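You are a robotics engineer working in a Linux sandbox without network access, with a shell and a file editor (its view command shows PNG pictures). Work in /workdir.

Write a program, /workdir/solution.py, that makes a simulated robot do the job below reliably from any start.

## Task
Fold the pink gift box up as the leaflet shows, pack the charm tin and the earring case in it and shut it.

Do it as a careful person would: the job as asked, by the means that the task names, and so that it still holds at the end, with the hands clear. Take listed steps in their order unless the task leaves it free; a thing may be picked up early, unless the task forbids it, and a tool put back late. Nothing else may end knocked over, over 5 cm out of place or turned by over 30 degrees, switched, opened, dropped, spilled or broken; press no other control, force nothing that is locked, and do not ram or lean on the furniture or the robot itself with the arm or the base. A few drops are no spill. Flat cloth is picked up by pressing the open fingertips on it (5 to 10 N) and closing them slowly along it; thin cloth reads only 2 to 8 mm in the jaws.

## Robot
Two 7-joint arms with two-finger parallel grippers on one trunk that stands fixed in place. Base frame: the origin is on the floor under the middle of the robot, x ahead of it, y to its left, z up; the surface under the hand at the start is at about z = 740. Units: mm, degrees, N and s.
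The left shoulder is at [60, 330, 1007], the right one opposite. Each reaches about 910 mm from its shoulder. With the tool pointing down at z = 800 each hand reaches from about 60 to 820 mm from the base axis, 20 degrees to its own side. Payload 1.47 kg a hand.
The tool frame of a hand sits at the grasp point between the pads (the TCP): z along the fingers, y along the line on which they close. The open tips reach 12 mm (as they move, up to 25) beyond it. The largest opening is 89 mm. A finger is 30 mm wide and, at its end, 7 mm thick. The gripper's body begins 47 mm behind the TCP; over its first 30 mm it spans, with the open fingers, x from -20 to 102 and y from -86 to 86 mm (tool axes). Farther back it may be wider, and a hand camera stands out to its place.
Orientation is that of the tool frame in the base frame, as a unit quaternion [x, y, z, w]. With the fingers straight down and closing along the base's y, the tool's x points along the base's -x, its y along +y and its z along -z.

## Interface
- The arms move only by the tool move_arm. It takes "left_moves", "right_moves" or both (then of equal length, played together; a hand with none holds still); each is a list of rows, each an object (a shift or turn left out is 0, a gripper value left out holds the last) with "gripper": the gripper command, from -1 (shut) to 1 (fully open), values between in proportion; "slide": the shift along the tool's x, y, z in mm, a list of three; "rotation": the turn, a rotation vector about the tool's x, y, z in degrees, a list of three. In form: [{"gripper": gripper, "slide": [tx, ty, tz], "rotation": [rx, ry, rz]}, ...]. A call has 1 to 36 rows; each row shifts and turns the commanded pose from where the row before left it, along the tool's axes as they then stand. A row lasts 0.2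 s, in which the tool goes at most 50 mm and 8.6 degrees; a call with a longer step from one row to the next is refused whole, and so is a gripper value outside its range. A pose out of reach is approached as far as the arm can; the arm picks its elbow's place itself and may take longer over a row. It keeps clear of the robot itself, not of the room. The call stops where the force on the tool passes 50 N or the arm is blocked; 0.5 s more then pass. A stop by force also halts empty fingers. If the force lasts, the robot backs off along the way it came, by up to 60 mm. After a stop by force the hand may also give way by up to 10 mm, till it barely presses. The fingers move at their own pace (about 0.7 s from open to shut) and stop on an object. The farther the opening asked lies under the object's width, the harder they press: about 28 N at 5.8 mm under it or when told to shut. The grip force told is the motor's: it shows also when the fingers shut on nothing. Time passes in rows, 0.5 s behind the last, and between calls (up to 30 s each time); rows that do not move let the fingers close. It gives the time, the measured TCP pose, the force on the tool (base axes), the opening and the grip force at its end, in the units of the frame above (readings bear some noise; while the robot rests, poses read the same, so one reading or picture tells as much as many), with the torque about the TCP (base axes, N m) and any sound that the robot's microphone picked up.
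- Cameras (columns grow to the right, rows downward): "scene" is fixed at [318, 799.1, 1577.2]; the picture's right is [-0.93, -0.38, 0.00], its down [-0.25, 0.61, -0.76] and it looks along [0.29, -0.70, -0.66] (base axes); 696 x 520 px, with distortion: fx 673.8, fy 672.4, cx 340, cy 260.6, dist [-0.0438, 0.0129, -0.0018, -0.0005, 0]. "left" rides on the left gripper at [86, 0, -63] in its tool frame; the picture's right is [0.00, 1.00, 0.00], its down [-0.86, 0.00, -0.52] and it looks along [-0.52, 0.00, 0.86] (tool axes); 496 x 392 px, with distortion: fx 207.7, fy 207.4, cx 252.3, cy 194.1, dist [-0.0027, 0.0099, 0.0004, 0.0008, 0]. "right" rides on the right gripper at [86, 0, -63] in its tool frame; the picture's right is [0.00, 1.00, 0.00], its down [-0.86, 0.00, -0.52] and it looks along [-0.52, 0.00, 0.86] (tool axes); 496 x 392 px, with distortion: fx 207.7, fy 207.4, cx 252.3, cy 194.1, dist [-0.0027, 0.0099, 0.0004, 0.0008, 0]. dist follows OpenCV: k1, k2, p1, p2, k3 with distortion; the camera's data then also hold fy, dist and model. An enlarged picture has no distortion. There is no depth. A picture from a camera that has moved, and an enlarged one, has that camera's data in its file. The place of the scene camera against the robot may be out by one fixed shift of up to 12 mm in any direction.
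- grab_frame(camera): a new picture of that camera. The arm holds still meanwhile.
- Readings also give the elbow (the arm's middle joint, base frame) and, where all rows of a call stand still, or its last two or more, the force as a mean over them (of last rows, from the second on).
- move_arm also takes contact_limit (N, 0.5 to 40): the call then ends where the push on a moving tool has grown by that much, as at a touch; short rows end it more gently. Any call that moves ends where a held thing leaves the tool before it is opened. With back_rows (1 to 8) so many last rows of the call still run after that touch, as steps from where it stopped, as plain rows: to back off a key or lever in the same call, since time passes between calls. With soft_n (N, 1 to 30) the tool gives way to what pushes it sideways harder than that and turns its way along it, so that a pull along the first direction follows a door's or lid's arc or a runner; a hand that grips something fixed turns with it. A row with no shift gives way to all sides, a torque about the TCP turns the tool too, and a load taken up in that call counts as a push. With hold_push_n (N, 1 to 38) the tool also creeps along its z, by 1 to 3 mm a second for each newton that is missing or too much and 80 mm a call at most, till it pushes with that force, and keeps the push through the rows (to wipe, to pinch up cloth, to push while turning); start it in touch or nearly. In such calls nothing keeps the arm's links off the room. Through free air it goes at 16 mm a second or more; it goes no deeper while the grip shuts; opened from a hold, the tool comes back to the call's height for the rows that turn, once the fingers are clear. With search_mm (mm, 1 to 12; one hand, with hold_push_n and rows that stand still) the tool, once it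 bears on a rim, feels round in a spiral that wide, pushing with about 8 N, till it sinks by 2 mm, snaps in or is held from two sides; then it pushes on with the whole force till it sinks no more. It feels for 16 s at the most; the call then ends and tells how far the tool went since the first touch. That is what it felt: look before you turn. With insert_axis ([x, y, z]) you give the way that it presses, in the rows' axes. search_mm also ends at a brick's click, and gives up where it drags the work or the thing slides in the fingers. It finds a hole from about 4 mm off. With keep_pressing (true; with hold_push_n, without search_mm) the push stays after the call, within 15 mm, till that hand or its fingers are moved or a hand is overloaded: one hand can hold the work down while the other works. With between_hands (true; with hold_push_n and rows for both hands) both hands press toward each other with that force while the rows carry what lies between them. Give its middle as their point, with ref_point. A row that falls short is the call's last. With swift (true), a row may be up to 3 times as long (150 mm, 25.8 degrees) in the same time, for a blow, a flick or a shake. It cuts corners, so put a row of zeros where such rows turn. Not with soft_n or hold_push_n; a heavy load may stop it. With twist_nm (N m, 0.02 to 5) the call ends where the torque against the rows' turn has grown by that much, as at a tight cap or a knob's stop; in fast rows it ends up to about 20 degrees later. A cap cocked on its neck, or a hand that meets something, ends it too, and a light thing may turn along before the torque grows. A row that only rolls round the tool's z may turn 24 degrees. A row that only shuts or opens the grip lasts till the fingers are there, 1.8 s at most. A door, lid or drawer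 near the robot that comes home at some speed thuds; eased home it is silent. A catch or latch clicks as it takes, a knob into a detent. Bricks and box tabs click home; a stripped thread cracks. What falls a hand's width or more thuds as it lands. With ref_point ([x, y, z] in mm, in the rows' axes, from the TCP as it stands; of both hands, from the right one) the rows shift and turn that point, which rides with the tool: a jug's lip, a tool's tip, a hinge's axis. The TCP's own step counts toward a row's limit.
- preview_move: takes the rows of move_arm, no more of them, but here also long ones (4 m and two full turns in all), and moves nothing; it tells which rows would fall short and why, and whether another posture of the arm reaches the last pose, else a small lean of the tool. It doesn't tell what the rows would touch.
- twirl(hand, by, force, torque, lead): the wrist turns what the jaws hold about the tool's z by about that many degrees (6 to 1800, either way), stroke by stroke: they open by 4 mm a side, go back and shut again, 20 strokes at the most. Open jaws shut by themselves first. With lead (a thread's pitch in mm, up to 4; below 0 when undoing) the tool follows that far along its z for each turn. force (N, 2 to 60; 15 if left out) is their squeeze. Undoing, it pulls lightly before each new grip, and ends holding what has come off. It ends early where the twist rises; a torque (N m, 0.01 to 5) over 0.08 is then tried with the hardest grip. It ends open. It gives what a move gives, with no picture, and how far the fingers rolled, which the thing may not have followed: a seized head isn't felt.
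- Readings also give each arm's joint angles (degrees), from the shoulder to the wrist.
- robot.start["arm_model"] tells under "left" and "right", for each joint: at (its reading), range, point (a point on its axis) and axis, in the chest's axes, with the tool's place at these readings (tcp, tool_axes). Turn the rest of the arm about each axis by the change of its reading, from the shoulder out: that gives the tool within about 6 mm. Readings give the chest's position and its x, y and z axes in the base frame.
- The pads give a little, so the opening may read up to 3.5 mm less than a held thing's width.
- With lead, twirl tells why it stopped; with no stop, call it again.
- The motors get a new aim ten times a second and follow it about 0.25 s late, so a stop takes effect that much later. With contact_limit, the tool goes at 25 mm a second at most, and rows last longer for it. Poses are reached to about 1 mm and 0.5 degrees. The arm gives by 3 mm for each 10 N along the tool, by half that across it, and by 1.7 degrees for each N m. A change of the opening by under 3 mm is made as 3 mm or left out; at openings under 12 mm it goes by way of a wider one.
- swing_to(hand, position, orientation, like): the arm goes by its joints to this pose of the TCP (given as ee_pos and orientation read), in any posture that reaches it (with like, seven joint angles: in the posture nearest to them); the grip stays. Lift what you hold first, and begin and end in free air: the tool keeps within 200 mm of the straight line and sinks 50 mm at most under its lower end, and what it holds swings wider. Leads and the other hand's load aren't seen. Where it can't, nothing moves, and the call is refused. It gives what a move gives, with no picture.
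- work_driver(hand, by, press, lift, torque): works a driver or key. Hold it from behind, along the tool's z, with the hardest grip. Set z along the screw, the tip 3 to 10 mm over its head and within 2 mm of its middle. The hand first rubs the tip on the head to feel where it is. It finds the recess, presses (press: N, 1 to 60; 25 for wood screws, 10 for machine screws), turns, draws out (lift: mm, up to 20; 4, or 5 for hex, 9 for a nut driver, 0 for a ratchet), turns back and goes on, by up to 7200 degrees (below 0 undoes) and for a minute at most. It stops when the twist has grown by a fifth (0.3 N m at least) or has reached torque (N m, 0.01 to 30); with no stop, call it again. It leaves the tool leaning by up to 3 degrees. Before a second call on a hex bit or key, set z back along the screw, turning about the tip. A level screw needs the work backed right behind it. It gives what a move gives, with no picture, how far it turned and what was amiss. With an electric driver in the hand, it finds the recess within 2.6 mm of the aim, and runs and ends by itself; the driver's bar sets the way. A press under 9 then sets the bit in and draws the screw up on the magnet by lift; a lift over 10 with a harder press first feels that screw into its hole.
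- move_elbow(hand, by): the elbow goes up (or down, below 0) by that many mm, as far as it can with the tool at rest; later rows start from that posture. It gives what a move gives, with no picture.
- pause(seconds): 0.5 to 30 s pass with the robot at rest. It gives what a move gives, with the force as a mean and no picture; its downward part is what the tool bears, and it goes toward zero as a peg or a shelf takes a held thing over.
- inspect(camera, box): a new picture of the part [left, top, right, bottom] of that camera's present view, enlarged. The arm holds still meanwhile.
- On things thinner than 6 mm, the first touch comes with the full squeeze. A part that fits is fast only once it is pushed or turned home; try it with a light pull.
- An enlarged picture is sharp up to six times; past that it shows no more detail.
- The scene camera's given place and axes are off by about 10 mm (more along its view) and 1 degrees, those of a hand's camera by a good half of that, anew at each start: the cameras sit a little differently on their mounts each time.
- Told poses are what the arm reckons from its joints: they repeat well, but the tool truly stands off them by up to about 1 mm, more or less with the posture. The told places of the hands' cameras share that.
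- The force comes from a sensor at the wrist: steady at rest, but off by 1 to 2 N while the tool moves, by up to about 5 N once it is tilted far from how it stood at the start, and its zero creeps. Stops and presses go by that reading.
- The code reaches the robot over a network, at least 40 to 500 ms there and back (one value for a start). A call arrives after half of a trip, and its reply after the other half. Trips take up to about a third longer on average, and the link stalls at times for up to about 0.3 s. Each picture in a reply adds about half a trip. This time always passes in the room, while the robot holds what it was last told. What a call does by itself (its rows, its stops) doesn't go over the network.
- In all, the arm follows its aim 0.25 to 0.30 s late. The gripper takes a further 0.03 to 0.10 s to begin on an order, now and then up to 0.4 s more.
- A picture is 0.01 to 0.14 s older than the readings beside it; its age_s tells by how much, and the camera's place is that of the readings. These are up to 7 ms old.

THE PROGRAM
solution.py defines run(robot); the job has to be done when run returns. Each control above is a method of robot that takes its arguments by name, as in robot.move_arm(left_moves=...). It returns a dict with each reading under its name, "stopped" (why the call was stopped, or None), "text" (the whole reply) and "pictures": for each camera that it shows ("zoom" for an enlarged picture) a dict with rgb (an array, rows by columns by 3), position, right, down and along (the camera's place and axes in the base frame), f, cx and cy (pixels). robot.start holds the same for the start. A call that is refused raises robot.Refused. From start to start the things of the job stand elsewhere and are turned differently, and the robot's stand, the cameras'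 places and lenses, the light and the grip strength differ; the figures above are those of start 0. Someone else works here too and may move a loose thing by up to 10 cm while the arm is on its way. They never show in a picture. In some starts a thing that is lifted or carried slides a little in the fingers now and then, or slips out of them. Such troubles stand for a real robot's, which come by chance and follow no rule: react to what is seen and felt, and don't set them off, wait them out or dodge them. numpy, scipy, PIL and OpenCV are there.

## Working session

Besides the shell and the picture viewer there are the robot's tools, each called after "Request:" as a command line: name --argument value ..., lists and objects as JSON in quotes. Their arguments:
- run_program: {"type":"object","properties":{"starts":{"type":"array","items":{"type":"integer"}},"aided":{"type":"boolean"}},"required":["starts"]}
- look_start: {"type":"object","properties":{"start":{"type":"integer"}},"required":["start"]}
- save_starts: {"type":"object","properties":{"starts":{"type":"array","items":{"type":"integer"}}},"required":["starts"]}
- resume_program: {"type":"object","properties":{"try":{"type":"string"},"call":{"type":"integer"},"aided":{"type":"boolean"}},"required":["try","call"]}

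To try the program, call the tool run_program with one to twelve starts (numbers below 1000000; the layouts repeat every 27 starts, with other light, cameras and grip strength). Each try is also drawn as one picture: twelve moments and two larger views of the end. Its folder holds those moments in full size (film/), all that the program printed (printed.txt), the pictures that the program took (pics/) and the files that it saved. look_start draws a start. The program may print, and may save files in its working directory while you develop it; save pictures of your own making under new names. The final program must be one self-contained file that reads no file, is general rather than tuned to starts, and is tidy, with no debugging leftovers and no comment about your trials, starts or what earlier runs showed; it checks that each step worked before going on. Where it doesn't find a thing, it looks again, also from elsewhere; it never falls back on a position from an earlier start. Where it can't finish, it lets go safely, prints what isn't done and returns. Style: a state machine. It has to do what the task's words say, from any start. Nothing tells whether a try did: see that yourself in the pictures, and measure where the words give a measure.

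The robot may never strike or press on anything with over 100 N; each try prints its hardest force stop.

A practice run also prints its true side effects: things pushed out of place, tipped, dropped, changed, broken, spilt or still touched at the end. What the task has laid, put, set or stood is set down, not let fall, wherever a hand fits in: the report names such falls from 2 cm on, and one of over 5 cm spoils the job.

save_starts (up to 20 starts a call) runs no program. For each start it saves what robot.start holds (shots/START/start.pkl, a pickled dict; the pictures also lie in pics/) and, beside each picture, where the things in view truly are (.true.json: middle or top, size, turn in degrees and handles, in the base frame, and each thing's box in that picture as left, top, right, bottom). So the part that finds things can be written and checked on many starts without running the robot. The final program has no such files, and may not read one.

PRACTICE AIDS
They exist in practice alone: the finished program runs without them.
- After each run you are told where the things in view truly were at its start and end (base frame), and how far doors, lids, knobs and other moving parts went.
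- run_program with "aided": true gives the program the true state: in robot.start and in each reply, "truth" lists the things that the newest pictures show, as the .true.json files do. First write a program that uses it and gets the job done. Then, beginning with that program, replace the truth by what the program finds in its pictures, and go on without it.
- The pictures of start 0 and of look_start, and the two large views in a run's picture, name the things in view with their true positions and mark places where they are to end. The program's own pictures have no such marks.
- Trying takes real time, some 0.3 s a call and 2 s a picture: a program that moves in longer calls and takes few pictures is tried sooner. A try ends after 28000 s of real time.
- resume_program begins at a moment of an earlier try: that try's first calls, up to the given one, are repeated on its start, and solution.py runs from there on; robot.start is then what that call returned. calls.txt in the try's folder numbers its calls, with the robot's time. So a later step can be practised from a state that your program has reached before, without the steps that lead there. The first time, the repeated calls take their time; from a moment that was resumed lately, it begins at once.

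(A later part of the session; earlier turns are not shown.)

View /workdir/my/s1.jpg

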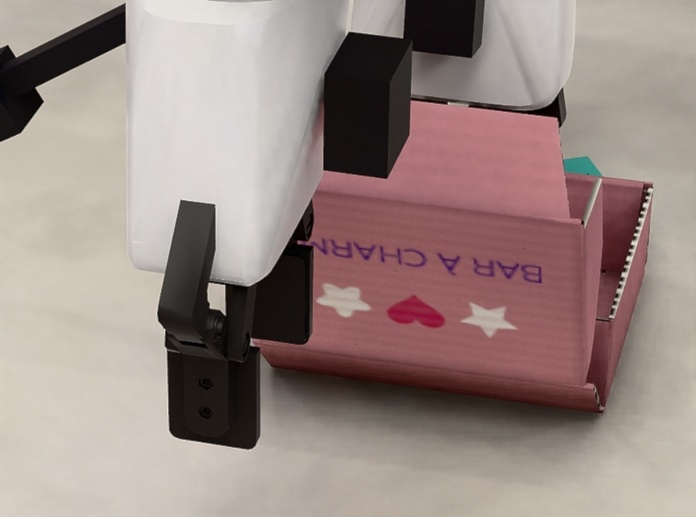

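```bash
cd /workdir; ls; cat lib.py; cat solution.py
```

```text
__pycache__
kin.py
lib.py
my
pics
rect.py
runs
shots
solution.py
start0
steps.py
import numpy as np, json, pickle
from scipy.spatial.transform import Rotation as Rot
np.set_printoptions(precision=1, suppress=True, linewidth=160)
def unit(v):
    v=np.array(v,float); return v/np.linalg.norm(v)
def frame(z,x):
    z=unit(z); x=np.array(x,float); x=unit(x-z*(x@z)); return np.column_stack([x,np.cross(z,x),z])
def rz(a): return Rot.from_euler('z',a,degrees=True).as_matrix()
def rax(ax,a): return Rot.from_rotvec(unit(ax)*np.radians(a)).as_matrix()
DOWN=frame([0,0,-1],[-1,0,0])
class Bot:
    def __init__(s,robot):
        s.r=robot; s.cmd={}; s.grip={}; s.last={}; s.truth={}; s.n=0; s.msg=40
        s.take(robot.start); s.sync()
        for h in('left','right'): s.grip[h]=None
    def take(s,r):
        if 'time_s' in r: s.last=dict(r)
        if r.get('truth'):
            for t in r['truth']: s.truth[t['name'].replace('pink gift box','').strip() or 'box']=t
        return r
    def pose(s,h): return np.array(s.last[h+'_ee_pos'],float), Rot.from_quat(s.last[h+'_orientation']).as_matrix()
    def sync(s,*hs):
        for h in hs or ('left','right'): s.cmd[h]=s.pose(h)
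    def force(s,h): return np.array(s.last[h+'_ft_force'])
    def rows(s,plans,step=40,turn=8):
        n=max(len(v) for v in plans.values())
        out={h:[] for h in plans}; cur={h:s.cmd[h] for h in plans}
        for i in range(n):
            tg={}; k=1
            for h,v in plans.items():
                w=v[min(i,len(v)-1)]
                p=cur[h][0] if w[0] is None else np.array(w[0],float); R=cur[h][1] if w[1] is None else w[1]
                rv=Rot.from_matrix(cur[h][1].T@R).as_rotvec()
                tg[h]=(p,R,rv,w[2] if len(w)>2 else None)
                k=max(k,int(np.ceil(np.linalg.norm(p-cur[h][0])/step)),int(np.ceil(np.degrees(np.linalg.norm(rv))/turn)))
            for h,(p,R,rv,g) in tg.items():
                Rc=cur[h][1]; d=(p-cur[h][0])/k
                for j in range(k):
                    row={'slide':[float(x) for x in Rc.T@d],'rotation':[float(x) for x in np.degrees(rv/k)]}
                    if g is not None: row['gripper']=float(g)
                    out[h].append(row); Rc=Rc@Rot.from_rotvec(rv/k).as_matrix()
                cur[h]=(p,R)
        return out,cur
    def move(s,left=None,right=None,step=40,turn=8,**kw):
        plans={h:v for h,v in(('left',left),('right',right)) if v}
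        out,cur=s.rows(plans,step,turn)
        n=len(next(iter(out.values())))
        for a in range(0,n,36):
            r=s.take(s.r.move_arm(**{h+'_moves':v[a:a+36] for h,v in out.items()},**kw)); s.n+=1
            for l in r['text'].split('\n'):
                if 'out of reach' in l or 'sound' in l or 'heard' in l: print('  !!',s.n,l[:170])
            if r['stopped']:
                print('  stop',s.n,r['stopped'][:s.msg]); s.sync(*plans); return r
        s.cmd.update(cur)
        if 'hold_push_n' in kw or 'soft_n' in kw: s.sync(*plans)
        return r
    def preview(s,left=None,right=None):
        plans={h:v for h,v in(('left',left),('right',right)) if v}
        out,cur=s.rows(plans,4000,179)
        return s.r.preview_move(**{h+'_moves':v for h,v in out.items()})
    def swing(s,h,p,R,q3=0):
        from kin import Arm,natural
        q=natural(Arm(h),np.array(p,float),R,q3); kw={}
        if q is not None: kw['like']=[float(x) for x in np.degrees(q)]
        else: print('no IK')
        r=s.take(s.r.swing_to(hand=h,position=[float(x) for x in p],orientation=[float(x) for x in Rot.from_matrix(R).as_quat()],**kw)); s.n+=1
        if r['stopped']: print('STOPPED swing',r['stopped']); s.sync(h)
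        else: s.cmd[h]=(np.array(p,float),R)
        return r
    def grab(s,c): s.n+=1; return s.take(s.r.grab_frame(camera=c))['pictures'][c]
    def zoom(s,c,box): s.n+=1; return s.take(s.r.inspect(camera=c,box=[int(b) for b in box]))['pictures']['zoom']
    def boxframe(s):
        t=s.truth['box']; return np.array([t['centre'][0],t['centre'][1],740.]), rz(t['yaw'])
    def angles(s,only=None):
        A={(''.join(w[0] for w in k.split()).upper() if k!='lid' else 'LID'):t['now'] for k,t in sorted(s.truth.items()) if 'now' in t}
        return ' '.join(f"{k}={v:.0f}" for k,v in A.items() if abs(v)>=1 and (only is None or k in only.split()))
def project(pic,P):
    P=np.atleast_2d(P)-pic['position']; z=P@pic['along']; x=P@pic['right']/z; y=P@pic['down']/z
    if 'dist' in pic:
        k1,k2,p1,p2,k3=pic['dist']; r2=x*x+y*y; f=1+r2*(k1+r2*(k2+r2*k3))
        x,y=x*f+2*p1*x*y+p2*(r2+2*x*x), y*f+p1*(r2+2*y*y)+2*p2*x*y
    return np.stack([pic['cx']+pic['f']*x,pic['cy']+pic.get('fy',pic['f'])*y],1)
def loadpic(path):
    import cv2
    d=json.load(open(path+'.json')); d={k:(np.array(v) if isinstance(v,list) else v) for k,v in d.items()}
    d['rgb']=cv2.imread(path+'.png')[:,:,::-1].copy(); return d
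def rectify(pic,o,ex,ey,xr,yr,res=0.5):
    import cv2
    xs=np.arange(xr[0],xr[1],res); ys=np.arange(yr[1],yr[0],-res)
    X,Y=np.meshgrid(xs,ys); P=o+X.reshape(-1,1)*ex+Y.reshape(-1,1)*ey
    uv=project(pic,P).astype(np.float32).reshape(len(ys),len(xs),2)
    return cv2.remap(pic['rgb'],uv[...,0],uv[...,1],cv2.INTER_CUBIC)
TIP=24.5
def tcp(tip,R,ext=TIP): return np.array(tip,float)-R[:,2]*ext
def rep(b,tag=''):
    s=tag
    for h in('left','right'):
        p,R=b.pose(h); s+=f" | {h[0]} tip{p+R[:,2]*TIP} F{b.force(h)} w{b.last[h+'_width']}"
    print(b.n,s); t=b.truth['box']; print('     box',t['centre'],t['yaw'],t['tilt'],b.angles())
def ext(w):
    """tip beyond TCP at opening w"""
    s=lambda w: np.sqrt(max(0,42.0**2-(np.clip(w,0,89)/2-8.5)**2))
    return np.interp(w,[0,20,40,60,75,88.7],[24.5,25.2,23.9,20.8,16.9,12])
def gcmd(w): return float(np.clip(w/88.7*2-1,-1,1))
def hold(b,h,n,rows=4):
    R=b.cmd[h][1]
    return b.move(**{h:[(None,None)]*rows},hold_push_n=n,keep_pressing=True,insert_axis=[float(v) for v in R.T@[0,0,-1]])
import sys; sys.path.insert(0,'/workdir')
from steps import *
def run(robot):
    j=Job(robot); j.only='BW LID LLW RLW LF'; b=j.b; h='right'; ims=[]
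    j.lid2()
    j.go('left',[j.P((0,250,200),ori(X))]); b.take(robot.pause(seconds=20)); j.say('end')
    ims.append(b.zoom('scene',(280,170,440,290))['rgb'])
    sheet(ims,'s1.jpg',1)
```

```bash
cd /workdir; cat steps.py; ls runs my | head -150
```

```text
from lib import *
SG={'right':1,'left':-1}; OTHER={'right':'left','left':'right'}
T=2.7; X=np.array([1.,0,0]); Y=np.array([0,1.,0]); Z=np.array([0,0,1.])
STILL=[(None,None)]
def ori(cam,lean=(0,0)):
    """box-frame tool axes: camera toward cam, hand leaning toward lean (degrees)"""
    R=frame(-Z,cam); a=np.hypot(*lean)
    return R if a<1e-6 else rax(np.cross(Z,[lean[0],lean[1],0]),a)@R
def cs(a): return np.cos(np.radians(a)),np.sin(np.radians(a))
H0=np.array([-66.5,1.35]); v2=lambda a:np.array([-cs(a)[0],cs(a)[1]])
def chain(a,b,c,r):
    """point r along the inner wall on its outer face, and that face's normal"""
    n=v2(a+b+c-90); return H0+51.15*v2(a)+6.75*v2(a+b)+r*v2(a+b+c)+n*1.35,n
def on_face(C,lean,uv):
    c,sn=cs(lean); return C-uv[0]*np.array([c,sn])-uv[1]*np.array([-sn,c])
def on_corner(C,n,lean):
    c,sn=cs(lean); V=[u*np.array([c,sn])+v*np.array([-sn,c]) for u,v in((0,0),(6.3,0),(13.3,8.5))]
    k=np.array([v@n for v in V]); wt=np.exp(-(k-k.min())/1.5); m=(wt@np.array(V))/wt.sum()
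    return C-m-n*(k.min()-m@n)
def sheet(ims,name,cols=3):
    import cv2
    h,w=ims[0].shape[:2]; ims=[cv2.resize(i,(w,h)) for i in ims]+[np.zeros_like(ims[0])]*(-len(ims)%cols)
    cv2.imwrite('/workdir/my/'+name,np.vstack([np.hstack(ims[i:i+cols]) for i in range(0,len(ims),cols)])[:,:,::-1])
class Job:
    only=None
    def __init__(s,robot):
        s.b=Bot(robot); s.find()
    def find(s): s.o,s.B=s.b.boxframe()
    def P(s,tip,R,g=None,e=TIP):
        R=s.B@R; return (s.o+s.B@np.array(tip,float)-R[:,2]*e,R,g)
    def tip(s,h,cmd=False):
        p,R=s.b.cmd[h] if cmd else s.b.pose(h); return s.B.T@(p+R[:,2]*ext(s.b.last[h+'_width'])-s.o)
    def F(s,h): return s.B.T@np.array(s.b.last.get(h+'_mean force',s.b.force(h)))
    def go(s,h,wps,**kw): return s.b.move(**{h:wps},**kw)
    def say(s,tag,h=None):
        t=s.b.truth['box']; d=s.B.T@(np.array(t['centre'])-s.o)
        x=f" {h[0]}{s.tip(h)} F{s.F(h)} oF{s.F(OTHER[h])}" if h else ''
        print(f"{s.b.n} {tag}{x} box({d[0]:.0f},{d[1]:.0f},{d[2]:.0f}) y{t['yaw']:.0f} {s.b.angles(s.only)}".replace('  ',' '))
    def rise(s,h,z=100):
        p,R=s.b.cmd[h]; return (p+Z*max(0,z-s.tip(h,True)[2]),R)
    def hold(s,h,x,y,n=20,lean=15,z0=T,cam=None,over=90,leanv=None):
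        R=ori(SG[h]*X if cam is None else cam,(SG[h]*lean,0) if leanv is None else leanv)
        low=max(abs(R[2,0])*12+4*(abs(R[2,0])+abs(R[2,2])-1)*0,0)+abs(R[2,1])*6.25+4*(1-abs(R[2,2]))
        s.go(h,[s.rise(h,over),s.P((x,y,over),R,-1),s.P((x,y,z0+low+6),R)])
        q=s.P((x,y,z0+low),R); s.go(h,[q,(q[0]+s.press(h,q[0],n*1.3),q[1])]+STILL*2,step=3)
        for _ in range(3):
            miss=n-s.F(h)[2]
            if miss<3: break
            p,Rr=s.b.cmd[h]; s.go(h,[(p+s.press(h,p,miss*1.5),Rr)]+STILL*2,step=3)
        s.find(); s.say('hold',h)
    def press(s,h,p,n):
        r=p-[60,-330*SG[h],0]; r[2]=0
        return -unit(r)*0.25*n-Z*n/2
    def lift(s,h,H,u,L,top=55,pre=7,cam=Y,over=90):
        R=ori(cam); H=np.array([H[0],H[1],0.])
        def Q(a,r,dz=0):
            c,sn=cs(a); return s.P(H+u*(r*c+6.25)+Z*(r*sn+dz),R,-1)
        s.go(h,[s.rise(h,over),Q(0,L+5,over),Q(0,L+5,6)])
        dz=-1.5
        for _ in range(4):
            s.go(h,[Q(0,L+5,dz)]+STILL*2,step=4)
            f=s.F(h)[2]
            if f>1: break
            dz-=1.5
        for _ in range(3):
            s.go(h,[Q(0,L+5,dz),Q(0,L,dz),Q(0,L-pre,dz)]+[Q(a,L-pre,(dz+1)) for a in np.arange(5,top+1,5)]+STILL*2,step=8); s.say(f'lifted {dz}',h)
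            F=s.F(h)
            s.go(h,[Q(top,L+12)])
            if F@u>2.5: break
            s.go(h,[Q(20,L+14),Q(0,L+10,4)])
    def sweep(s,h,H,u,L,top,a0=15,d=8,back=55):
        R=ori(u if abs(u[0])>0.5 else u); H=np.array([H[0],H[1],T/2])
        def Q(a,out=0):
            c,sn=cs(a)
            if a<=90: C=H+u*(L*c+T/2*sn+4-1+out)+Z*(L*sn-T/2*c-d)
            else: C=H+u*((L-d)*c+(T/2+3)*sn)+Z*((L-d)*sn-(T/2+3)*c)
            return s.P(C+u*12-Z*4+Z*max(0,6-C[2]),R)
        q=Q(a0,8)
        s.go(h,[(q[0]+Z*40,q[1]),q])
        s.go(h,[Q(a) for a in np.linspace(a0,top,int((top-a0)/7)+1)]+STILL); s.say('swept',h)
        s.go(h,[Q(a) for a in np.linspace(top,back,6)]+[Q(back,8)]); s.say('free',h)
    def side(s,h):
        g=SG[h]
        s.go(h,[s.rise(h,90),s.P((g*140,0,90),ori(Y))])
        s.hold(OTHER[h],-g*35,0,n=25)
        s.lift(h,(g*81.45,0),g*X,51)
        s.sweep(h,(g*81.45,0),g*X,51.4,136)
    def ear(s,h,f,top=160,r=42,z=14,g=None,e0=0,dx=2):
        R=ori(X if g else SG[h]*X); g=g or SG[h]; H=np.array([g*(81.45+dx),f*63.15,0])
        def Q(e,out=0):
            c,sn=cs(e); d=np.array([-g*sn,f*c,0]); n=np.array([g*c,f*sn,0])
            corner=np.array([g*16*np.clip(c*4,-1,1),f*10*np.clip(sn*4,0,1),0])
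            return s.P(H+d*r+n*(T/2+out)+corner+Z*z,R)
        q=Q(0,42) if e0==0 else Q(e0,6)
        s.go(h,[s.rise(h,85),(q[0]+Z*(85-z),q[1]),q])
        s.go(h,([Q(0,28),Q(0,14)] if e0==0 else [])+[Q(e) for e in np.linspace(e0,top,20)]+STILL)
        s.say('ear',h)
        s.go(h,[Q(e) for e in np.linspace(top,60,8)]+[Q(60,14)]); s.go(h,[s.rise(h,85)]); s.say('free',h)
    def slide(s,h,c,yaw):
        R=ori(Y); e=ext(88.7)
        s.go(h,[s.P((0,30,100),R,1,e),s.P((0,30,10),R,1,e)])
        s.go(h,[s.P((0,30,T-11),R,1,e)],step=3); s.say('press',h)
        s.o=np.array([c[0],c[1],740.]); s.B=rz(yaw)
        s.go(h,[s.P((0,30,T-11),R,1,e)],step=8,turn=4); s.say('slid',h)
        s.go(h,[s.P((0,30,100),R,1,e)]); s.find()
    def squeeze_sides(s,x=81.45):
        w={h:[s.rise(h,90),s.P((SG[h]*145,0,90),ori(SG[h]*X),-1),s.P((SG[h]*145,0,28),ori(SG[h]*X)),s.P((SG[h]*(x+1.35+16),0,28),ori(SG[h]*X))]+STILL for h in SG}
        s.b.move(**w,step=15); s.say('sides','right')
        s.b.move(**{h:[s.P((SG[h]*135,0,28),ori(SG[h]*X)),s.P((SG[h]*135,0,100),ori(SG[h]*X))] for h in SG},step=20); s.say('free')
    def finger(s,h,x,pad,lean,w):
        """pose with the +y finger's pad tip at pad=(y,z)"""
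        c,sn=cs(lean); R=ori(SG[h]*X,(0,-lean))
        return s.P((x,pad[0]-c*w/2,pad[1]-sn*w/2),R,gcmd(w) if w>0 else -1,ext(w))
    def raise_front(s,h,x=15,lam=25):
        E=chain(0,0,0,49.6)[0]; p0=on_face(E,lam,(13.3,27))
        s.go(h,[s.rise(h,100),s.finger(h,x,(p0[0]-25,100),lam,0),s.finger(h,x,(p0[0]-25,p0[1]-6),lam,0),s.finger(h,x,(p0[0],p0[1]-6),lam,0)])
        s.go(h,[s.finger(h,x,on_face(chain(a,a/12,a/12,49.6)[0],lam,(13.3,27-a/11)),lam,0) for a in np.arange(0,56,5)]+
          [s.finger(h,x,on_corner(*chain(a,5,5,35),lam),lam,0) for a in np.arange(60,91,5)]+STILL); s.say('90',h)
        s.go(h,[s.finger(h,x,on_corner(*chain(a,0,0,35),lam),lam,0) for a in (80,70,60,50,40,30)]+STILL); s.say('back',h)
    def clamp(s,h,lean=12,w1=58,z1=43):
        R=ori(Y,(0,lean)); Q=lambda z,w: s.P((0,71,z),R,gcmd(w),ext(w))
        s.go(h,[s.rise(h,110),s.P((-40,20,110),ori(-X,(-15,0))),Q(110,88.7),Q(64,88.7)]); s.say('over',h)
        for z,w in((59,88.7),(56,80),(53,72),(50,64),(47,w1),(z1,w1),(z1-3,w1)):
            s.go(h,[Q(z,w)]*2+STILL*2); s.say(f'clamp {s.b.last[h+"_width"]}',h)
    def roll(s,h,x=15,lam=25,r=35,ims=None):
        def shot():
            if ims is not None: ims.append(s.b.zoom(h,(60,60,420,360))['rgb'])
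        s.go(h,[s.finger(h,x,on_corner(*chain(a,5,5,r),lam),lam,0) for a in np.arange(40,91,10)]+STILL); s.say('90',h)
        for bs in ((15,25,35),(45,55)):
            s.go(h,[s.finger(h,x,on_corner(*chain(90,b,8,r),lam),lam,0) for b in bs]+STILL); s.say('top',h)
        s.go(h,[s.finger(h,x,on_corner(*chain(90,55,8,r),lam),lam,w) for w in np.linspace(4,52,9)]+STILL); s.say('open',h); shot()
        s.go(h,[s.finger(h,x,on_corner(*chain(90,b,10,r),lam),lam,52) for b in (60,70,80)]+STILL); s.say('flat',h); shot()
        for cs_ in((10,20,30),(40,50,60),(68,76,83)):
            wp=[]
            for c in cs_:
                lean=lam*max(0,1-c/70); p=on_corner(*chain(90,90,c,r),lean)
                wp+=[s.finger(h,x,p,lean,(p[0]+68)/cs(lean)[0])]*2
            s.go(h,wp+STILL); s.say(f'in {s.b.last[h+"_width"]}',h); shot()
        s.go(h,[s.finger(h,x,(-58.4,18),0,9.4)[:2]+(gcmd(7),)]*5); s.say(f'shut {s.b.last[h+"_width"]}',h); shot()
        s.go(h,[(None,None,gcmd(30))]*4); s.say('open',h); s.go(h,[s.rise(h,100)]); s.say('free',h)
    def wing(s,h):
        g=SG[h]
        s.go(h,[s.rise(h,90),s.P((g*135,194,90),ori(g*X),-1),s.P((g*135,194,90),ori(Y))])
        s.hold(OTHER[h],-g*35,190,n=25)
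        s.lift(h,(g*77.05,194),g*X,42.6)
        s.sweep(h,(g*77.05,194),g*X,43,176,back=70)
        s.go(h,[s.rise(h,90)])
    def turn(s,h,c,yaw):
        R=ori(SG[h]*X); Q=lambda z,w: s.P((25,-63.2,z),R,gcmd(w),ext(w))
        s.go(h,[s.rise(h,90),Q(90,35),Q(25,35)]); s.go(h,[Q(25,9)[:2]+(-1,)]*4); s.say('grip',h)
        s.o=np.array([c[0],c[1],740.]); s.B=rz(yaw)
        s.go(h,[Q(26,9)[:2]],step=15,turn=5); s.say('turned',h)
        s.go(h,[(None,None,gcmd(35))]*3); s.go(h,[s.rise(h,100)]); s.find()
    def flap(s,h='left',top=120):
        o=OTHER[h]
        s.go(h,[s.rise(h,100),s.P((0,300,100),ori(X),-1)])
        s.hold(o,0,165,n=25,cam=X,leanv=(0,-18))
        s.lift(h,(0,240.6),Y,43.4,cam=X)
        s.sweep(h,(0,240.6),Y,43.5,top,back=45)
        s.go(h,[s.rise(h,90)])
    def nose(s,x,C,n,lean,sg=1):
        """shut hand on the sg*y side, narrow face leading, its rounded corner touching C (surface normal n)"""
        c,sn=cs(lean); up=np.array([sg*sn,c]); away=np.array([sg*c,-sn])
        t=np.array(C)+4*np.array(n)+12*away-4*up
        return s.P((x,t[0],t[1]),ori(sg*Y,(0,sg*lean)),-1)
    def back(s,h='left',top=84,r=25):
        def Q(b,f,out=0):
            d=lambda a:np.array(cs(a)); n=d(b+f-90)
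            return s.nose(0,np.array([66.5,1.35])+174.1*d(b)+r*d(b+f)+n*(1.35+out),n,30)
        q=Q(0,60,0); q=(q[0]+s.B@Y*25,q[1])
        s.go(h,[s.rise(h,90),(q[0]+Z*70,q[1]),q])
        s.go(h,[Q(0,60)]+[Q(b,f) for b,f in((1,66),(4,70),(8,72),(14,73))]+STILL); s.say('back',h)
        s.go(h,[Q(b,73) for b in np.arange(20,45,6)]+STILL); s.say('back',h)
        s.go(h,[Q(b,73) for b in np.linspace(50,top,6)]+STILL); s.say('back',h)
        s.go(h,[Q(b,73) for b in np.linspace(top,40,6)]+[Q(30,60,15)]); s.say('free',h)
    def rear(s,x,pad,lean,w):
        c,sn=cs(lean)
        return s.P((x,pad[0]+c*w/2,pad[1]-sn*w/2),ori(X,(0,lean)),gcmd(w) if w>0 else -1,ext(w))
    def lid1(s,h='left',lam=42):
        M=np.array([-1,1]); d=lambda a:np.array(cs(a))
        def lid(b,l,r): n=d(b+l-90); return np.array([66.5,1.35])+51.15*d(b)+r*d(b+l)+1.35*n,n
        def Q(b,l,r,w=0,out=0):
            C,n=lid(b,l,r); return s.rear(0,on_corner((C+n*out)*M,n*M,lam)*M,lam,w)
        q=s.rear(0,on_face(lid(18,4,123)[0]*M,lam,(13.3,22))*M,lam,0)
        s.go(h,[(s.b.cmd[h][0]+s.B@Y*70,None),(q[0]+s.B@Y*50+Z*30,q[1]),(q[0]+s.B@Y*30,q[1]),q]); s.say('behind',h)
        s.go(h,[s.rear(0,on_face(lid(b,7,123)[0]*M,lam,(13.3,22))*M,lam,0) for b in (24,31,38)]+[Q(b,10,108) for b in (44,52,60,68,76,84,90)]+STILL); s.say('up',h)
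        s.go(h,[Q(90,l,r) for l,r in((17,100),(22,88),(28,76),(36,66),(45,58))]+STILL); s.say('45',h)
        s.Q=Q
    def lid2(s,h='left',lam=42):
        M=np.array([-1,1]); d=lambda a:np.array(cs(a)); o=OTHER[h]
        def Q(l,r,lean,w=None):
            n=d(l); C=np.array([66.5,52.5])+r*d(90+l)+1.35*n; p=on_corner(C*M,n*M,lean)*M
            return s.rear(0,p,lean,(68-p[0])/cs(lean)[0] if w is None else w)
        s.go(h,[Q(45,58,lam,w) for w in np.linspace(4,64,10)]+STILL); s.say('open',h)
        s.go(o,[s.rise(o,78),s.nose(0,(-115,95),(-1,0),28,-1)]); s.b.sync(o); s.go(o,[s.nose(0,(-110,80),(-1,0),10,-1)]); s.say('let go',o)
        s.go(h,[Q(52,58,lam,68),Q(58,58,lam),Q(65,58,lam)]+STILL); s.say(f'65 {s.b.last[h+"_width"]}',h)
        s.go(o,[s.nose(0,(y,z),(-1,0),10,-1) for y,z in((-85,86),(-75,86),(-65,82),(-57,78),(-50,76))]+STILL); s.say('tuck',o); s.say('',h)
        s.b.move(**{h:[Q(70,58,38),Q(75,58,34)]+STILL,o:[s.nose(0,(y,z),(-1,0),10,-1) for y,z in((-52,69),(-54.5,63))]+STILL}); s.say('in',o); s.say('',h)
        s.go(o,[s.nose(0,(-70,66),(-1,0),10,-1),s.nose(0,(-85,75),(-1,0),10,-1)]); s.say('off',o)
        for l,lean in((80,28),(86,22),(91,17)):
            s.go(h,[Q(l,58,lean)]*2+STILL); s.say('down',h)
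        p,R=s.b.cmd[h]; s.go(h,[(p+s.B@Y*4+Z*10,R),(p+s.B@Y*6+Z*60,R)]+STILL*3); s.say('free',h)
    def back(s,h='left'):
        d=lambda a:np.array(cs(a))
        def Q(b,l,f,w=0,r=14,off=0):
            a=b+l+f; t=np.array([66.5,1.35])+51.15*d(b)+122.95*d(b+l)+r*d(a)+off*d(a-90)
            return s.P((0,t[0],t[1]),ori(X,(0,90-a)),gcmd(w) if w else -1,ext(w))
        s.go(h,[s.rise(h,90),Q(0,0,70,40,r=90,off=3),Q(0,0,70,40,off=3)])
        s.go(h,[Q(0,0,70,20,off=1),Q(0,0,70)]+STILL*3); s.say(f'pinch {s.b.last[h+"_width"]}',h)
        W=[(3,6,69),(8,12,67),(16,18,64),(26,22,60),(38,24,55),(50,25,50),(62,25,45)]
        s.go(h,[Q(*w) for w in W]+STILL); s.say('up',h)
        s.go(h,[Q(*w) for w in[(50,20,50),(38,15,54),(28,10,57)]]+STILL); s.say('down',h)
        s.go(h,[Q(28,10,57,40)]*3+[Q(28,10,57,40,r=75)]); s.say('free',h)
my:
leaf.jpg
rect.jpg
rect.png
s1.jpg
scenes0.jpg
scenes1.jpg
scenes2.jpg
tops.jpg

runs:
003_start15
004_start23
005_start23
006_start23
007_start23
008_start23
009_start23
010_start23
011_start23
012_start23
013_start21
014_start21
015_start21
016_start21
017_start21
018_start21
019_start21
020_start21
021_start21
022_start21
023_start21
024_start21
025_start21
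026_start21
027_start21
028_start21
029_start21
030_start21
```

```bash
cd /workdir; ls runs/030_start21 runs/030_start21/film runs/030_start21/pics | head -60; tail -30 runs/030_start21/printed.txt; tail -25 runs/030_start21/calls.txt | cut -c1-200; cat kin.py
```

```text
runs/030_start21:
calls.txt
film
film.png
pics
printed.txt
solution.py

runs/030_start21/film:
00_349s.png
01_349s.png
02_368s.png
03_368s.png
04_368s.png
05_368s.png
06_399s.png
07_399s.png
08_399s.png
09_399s.png
10_399s.png
11_399s.png

runs/030_start21/pics:
218_zoom.json
218_zoom.png
1 open l[-0.1 52.7 71.1] F[-0.5 -0.3 1.9] oF[ 1.1 -3. 16.8] box(0,0,1) y1 BW=90 LLW=90 LID=44 LF=57 RLW=90
3 let go r[  0.9 -126.4  73.9] F[-0. -0.8 -0.7] oF[-0.8 -0.7 0.1] box(-1,-101,1) y1 BW=50 LLW=90 LID=22 LF=57 RLW=90
4 65 70.5 l[ 0.3 41.2 53.4] F[-0.7 -0.7 0.3] oF[-0.3 -0.4 -0.5] box(-1,-109,1) y1 BW=50 LLW=90 LID=23 LF=57 RLW=90
5 tuck r[ 0. -65.8 69.5] F[-0.1 -0.4 -0.5] oF[-0.8 -0.6 0.1] box(-1,-110,1) y1 BW=49 LLW=90 LID=22 LF=57 RLW=90
5 l[ 0.3 41.3 53.4] F[-0.8 -0.6 0.1] oF[-0.1 -0.4 -0.5] box(-1,-110,1) y1 BW=49 LLW=90 LID=22 LF=57 RLW=90
6 in r[ 0.1 -70.7 56.6] F[-0. -0.2 -0.4] oF[-0.4 -0.4 0.1] box(-1,-114,1) y1 BW=52 LLW=90 LID=23 LF=57 RLW=90
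6 l[ 0.3 39.4 49.1] F[-0.4 -0.4 0.1] oF[-0. -0.2 -0.4] box(-1,-114,1) y1 BW=52 LLW=90 LID=23 LF=57 RLW=90
7 off r[ -0.4 -100.8  68.7] F[ 0.1 -0.6 -0.2] oF[-0.9 -0.6 0.1] box(-1,-115,1) y1 BW=52 LLW=90 LID=23 LF=57 RLW=90
8 down l[ 0.6 38.9 48.3] F[-0.4 -0.3 -0. ] oF[-0.3 -0.3 -0.5] box(-1,-120,1) y2 BW=54 LLW=90 LID=23 LF=57 RLW=90
9 down l[ 0.3 38.5 46.2] F[-0.3 -0.5 -0.1] oF[-0.3 -0.3 -0.4] box(-2,-128,1) y2 BW=54 LLW=90 LID=23 LF=57 RLW=90
10 down l[ 0.6 38.6 43.8] F[-0.4 -0.3 0.1] oF[-0.3 -0.4 -0.3] box(-2,-134,1) y2 BW=54 LLW=90 LID=23 LF=57 RLW=90
11 free l[ 0.5 43.9 103. ] F[-0.7 -0.4 0.5] oF[-0.3 -0.5 -0.3] box(-2,-135,1) y2 BW=48 LLW=90 LID=22 LF=57 RLW=90
12 end box(-2,-135,1) y2 BW=46 LLW=90 LID=21 LF=57 RLW=90
145 335.5 s move_arm
146 337.9 s move_arm
147 338.9 s move_arm
148 341.9 s move_arm
149 343.5 s move_arm
150 346.9 s move_arm
151 348.9 s move_arm
152 351.4 s move_arm
153 354.5 s move_arm
154 357.3 s move_arm
155 359.1 s move_arm
156 361.9 s move_arm
157 363.1 s move_arm
158 364.4 s move_arm
159 366.4 s move_arm
160 368.2 s move_arm
161 369.4 s move_arm
162 370.4 s move_arm
163 371.6 s move_arm
164 372.8 s move_arm
165 374.0 s move_arm
166 375.8 s move_arm
167 378.4 s move_arm
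168 399.0 s pause
169 399.1 s inspect
import numpy as np, pickle
from scipy.spatial.transform import Rotation as Rot
S=pickle.load(open('/workdir/shots/0/start.pkl','rb'))
def rodr(a,t):
    K=np.array([[0,-a[2],a[1]],[a[2],0,-a[0]],[-a[1],a[0],0]]); return np.eye(3)+np.sin(t)*K+(1-np.cos(t))*K@K
class Arm:
    def __init__(s,h,start=S):
        m=start['arm_model'][h]; s.q0=np.radians(m['at']); s.lim=np.radians(m['range'])
        s.pt=np.array(m['point'])+[0,0,1007]; s.ax=np.array(m['axis']); s.ax/=np.linalg.norm(s.ax,axis=1)[:,None]
        s.tcp=np.array(m['tcp'])+[0,0,1007]; s.R=np.array(m['tool_axes']).T
    def fk(s,q):
        R=np.eye(3); t=np.zeros(3); P=[];A=[]
        for i in range(7):
            P.append(R@s.pt[i]+t); A.append(R@s.ax[i])
            Ri=rodr(s.ax[i],q[i]-s.q0[i]); t=t+R@(s.pt[i]-Ri@s.pt[i]); R=R@Ri
        return R@s.tcp+t,R@s.R,np.array(P),np.array(A)
    def ik(s,p,R,q,it=60):
        q=q.copy()
        for _ in range(it):
            pp,RR,P,A=s.fk(q)
            e=np.r_[(p-pp)/300,Rot.from_matrix(R@RR.T).as_rotvec()]
            if np.linalg.norm(e)<1e-3: return q,True
            J=np.vstack([np.cross(A,pp-P).T/300,A.T])
            d=J.T@np.linalg.solve(J@J.T+1e-3*np.eye(6),e); d*=min(1,0.3/np.abs(d).max())
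            q=np.clip(q+d,s.lim[:,0],s.lim[:,1])
        return q,False
if __name__=='__main__':
    np.set_printoptions(precision=1,suppress=True)
    for h in('left','right'):
        a=Arm(h); p,R,P,A=a.fk(np.zeros(7)); print(h,p,R,P,A,sep='\n')
        p,R,P,A=a.fk(np.radians([31.2, 58.7, 10.2, 21.7, 8.1, 120.3, -138.8])); print(p,Rot.from_matrix(R).as_quat()*100)
def natural(a,p,R,q3=0.):
    """IK with joint 3 held near q3 (elbow up)."""
    sg=a.ax[0][2]
    d=p-R[:,2]*247-a.pt[0]
    best=None
    for q7 in (0,2.2,-2.2):
      for q5 in (0,1.2,-1.2):
        q=np.array([sg*np.arctan2(d[1],d[0]),0.3,np.radians(q3),1.8,q5,1.1,q7])
        for _ in range(80):
            pp,RR,P,A=a.fk(q)
            e=np.r_[(p-pp)/300,Rot.from_matrix(R@RR.T).as_rotvec()]
            if np.linalg.norm(e)<1e-3: break
            J=np.vstack([np.cross(A,pp-P).T/300,A.T]); J[:,2]=0
            dq=J.T@np.linalg.solve(J@J.T+1e-4*np.eye(6),e); dq*=min(1,0.4/np.abs(dq).max())
            q=np.clip(q+dq,a.lim[:,0],a.lim[:,1])
        else: continue
        c=abs(q[4])+0.3*abs(q[6])+(5 if q[3]>np.radians(165) else 0)
        if best is None or c<best[0]: best=(c,q)
        if abs(q[4])<1.5: return q
    return None if best is None else best[1]
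```

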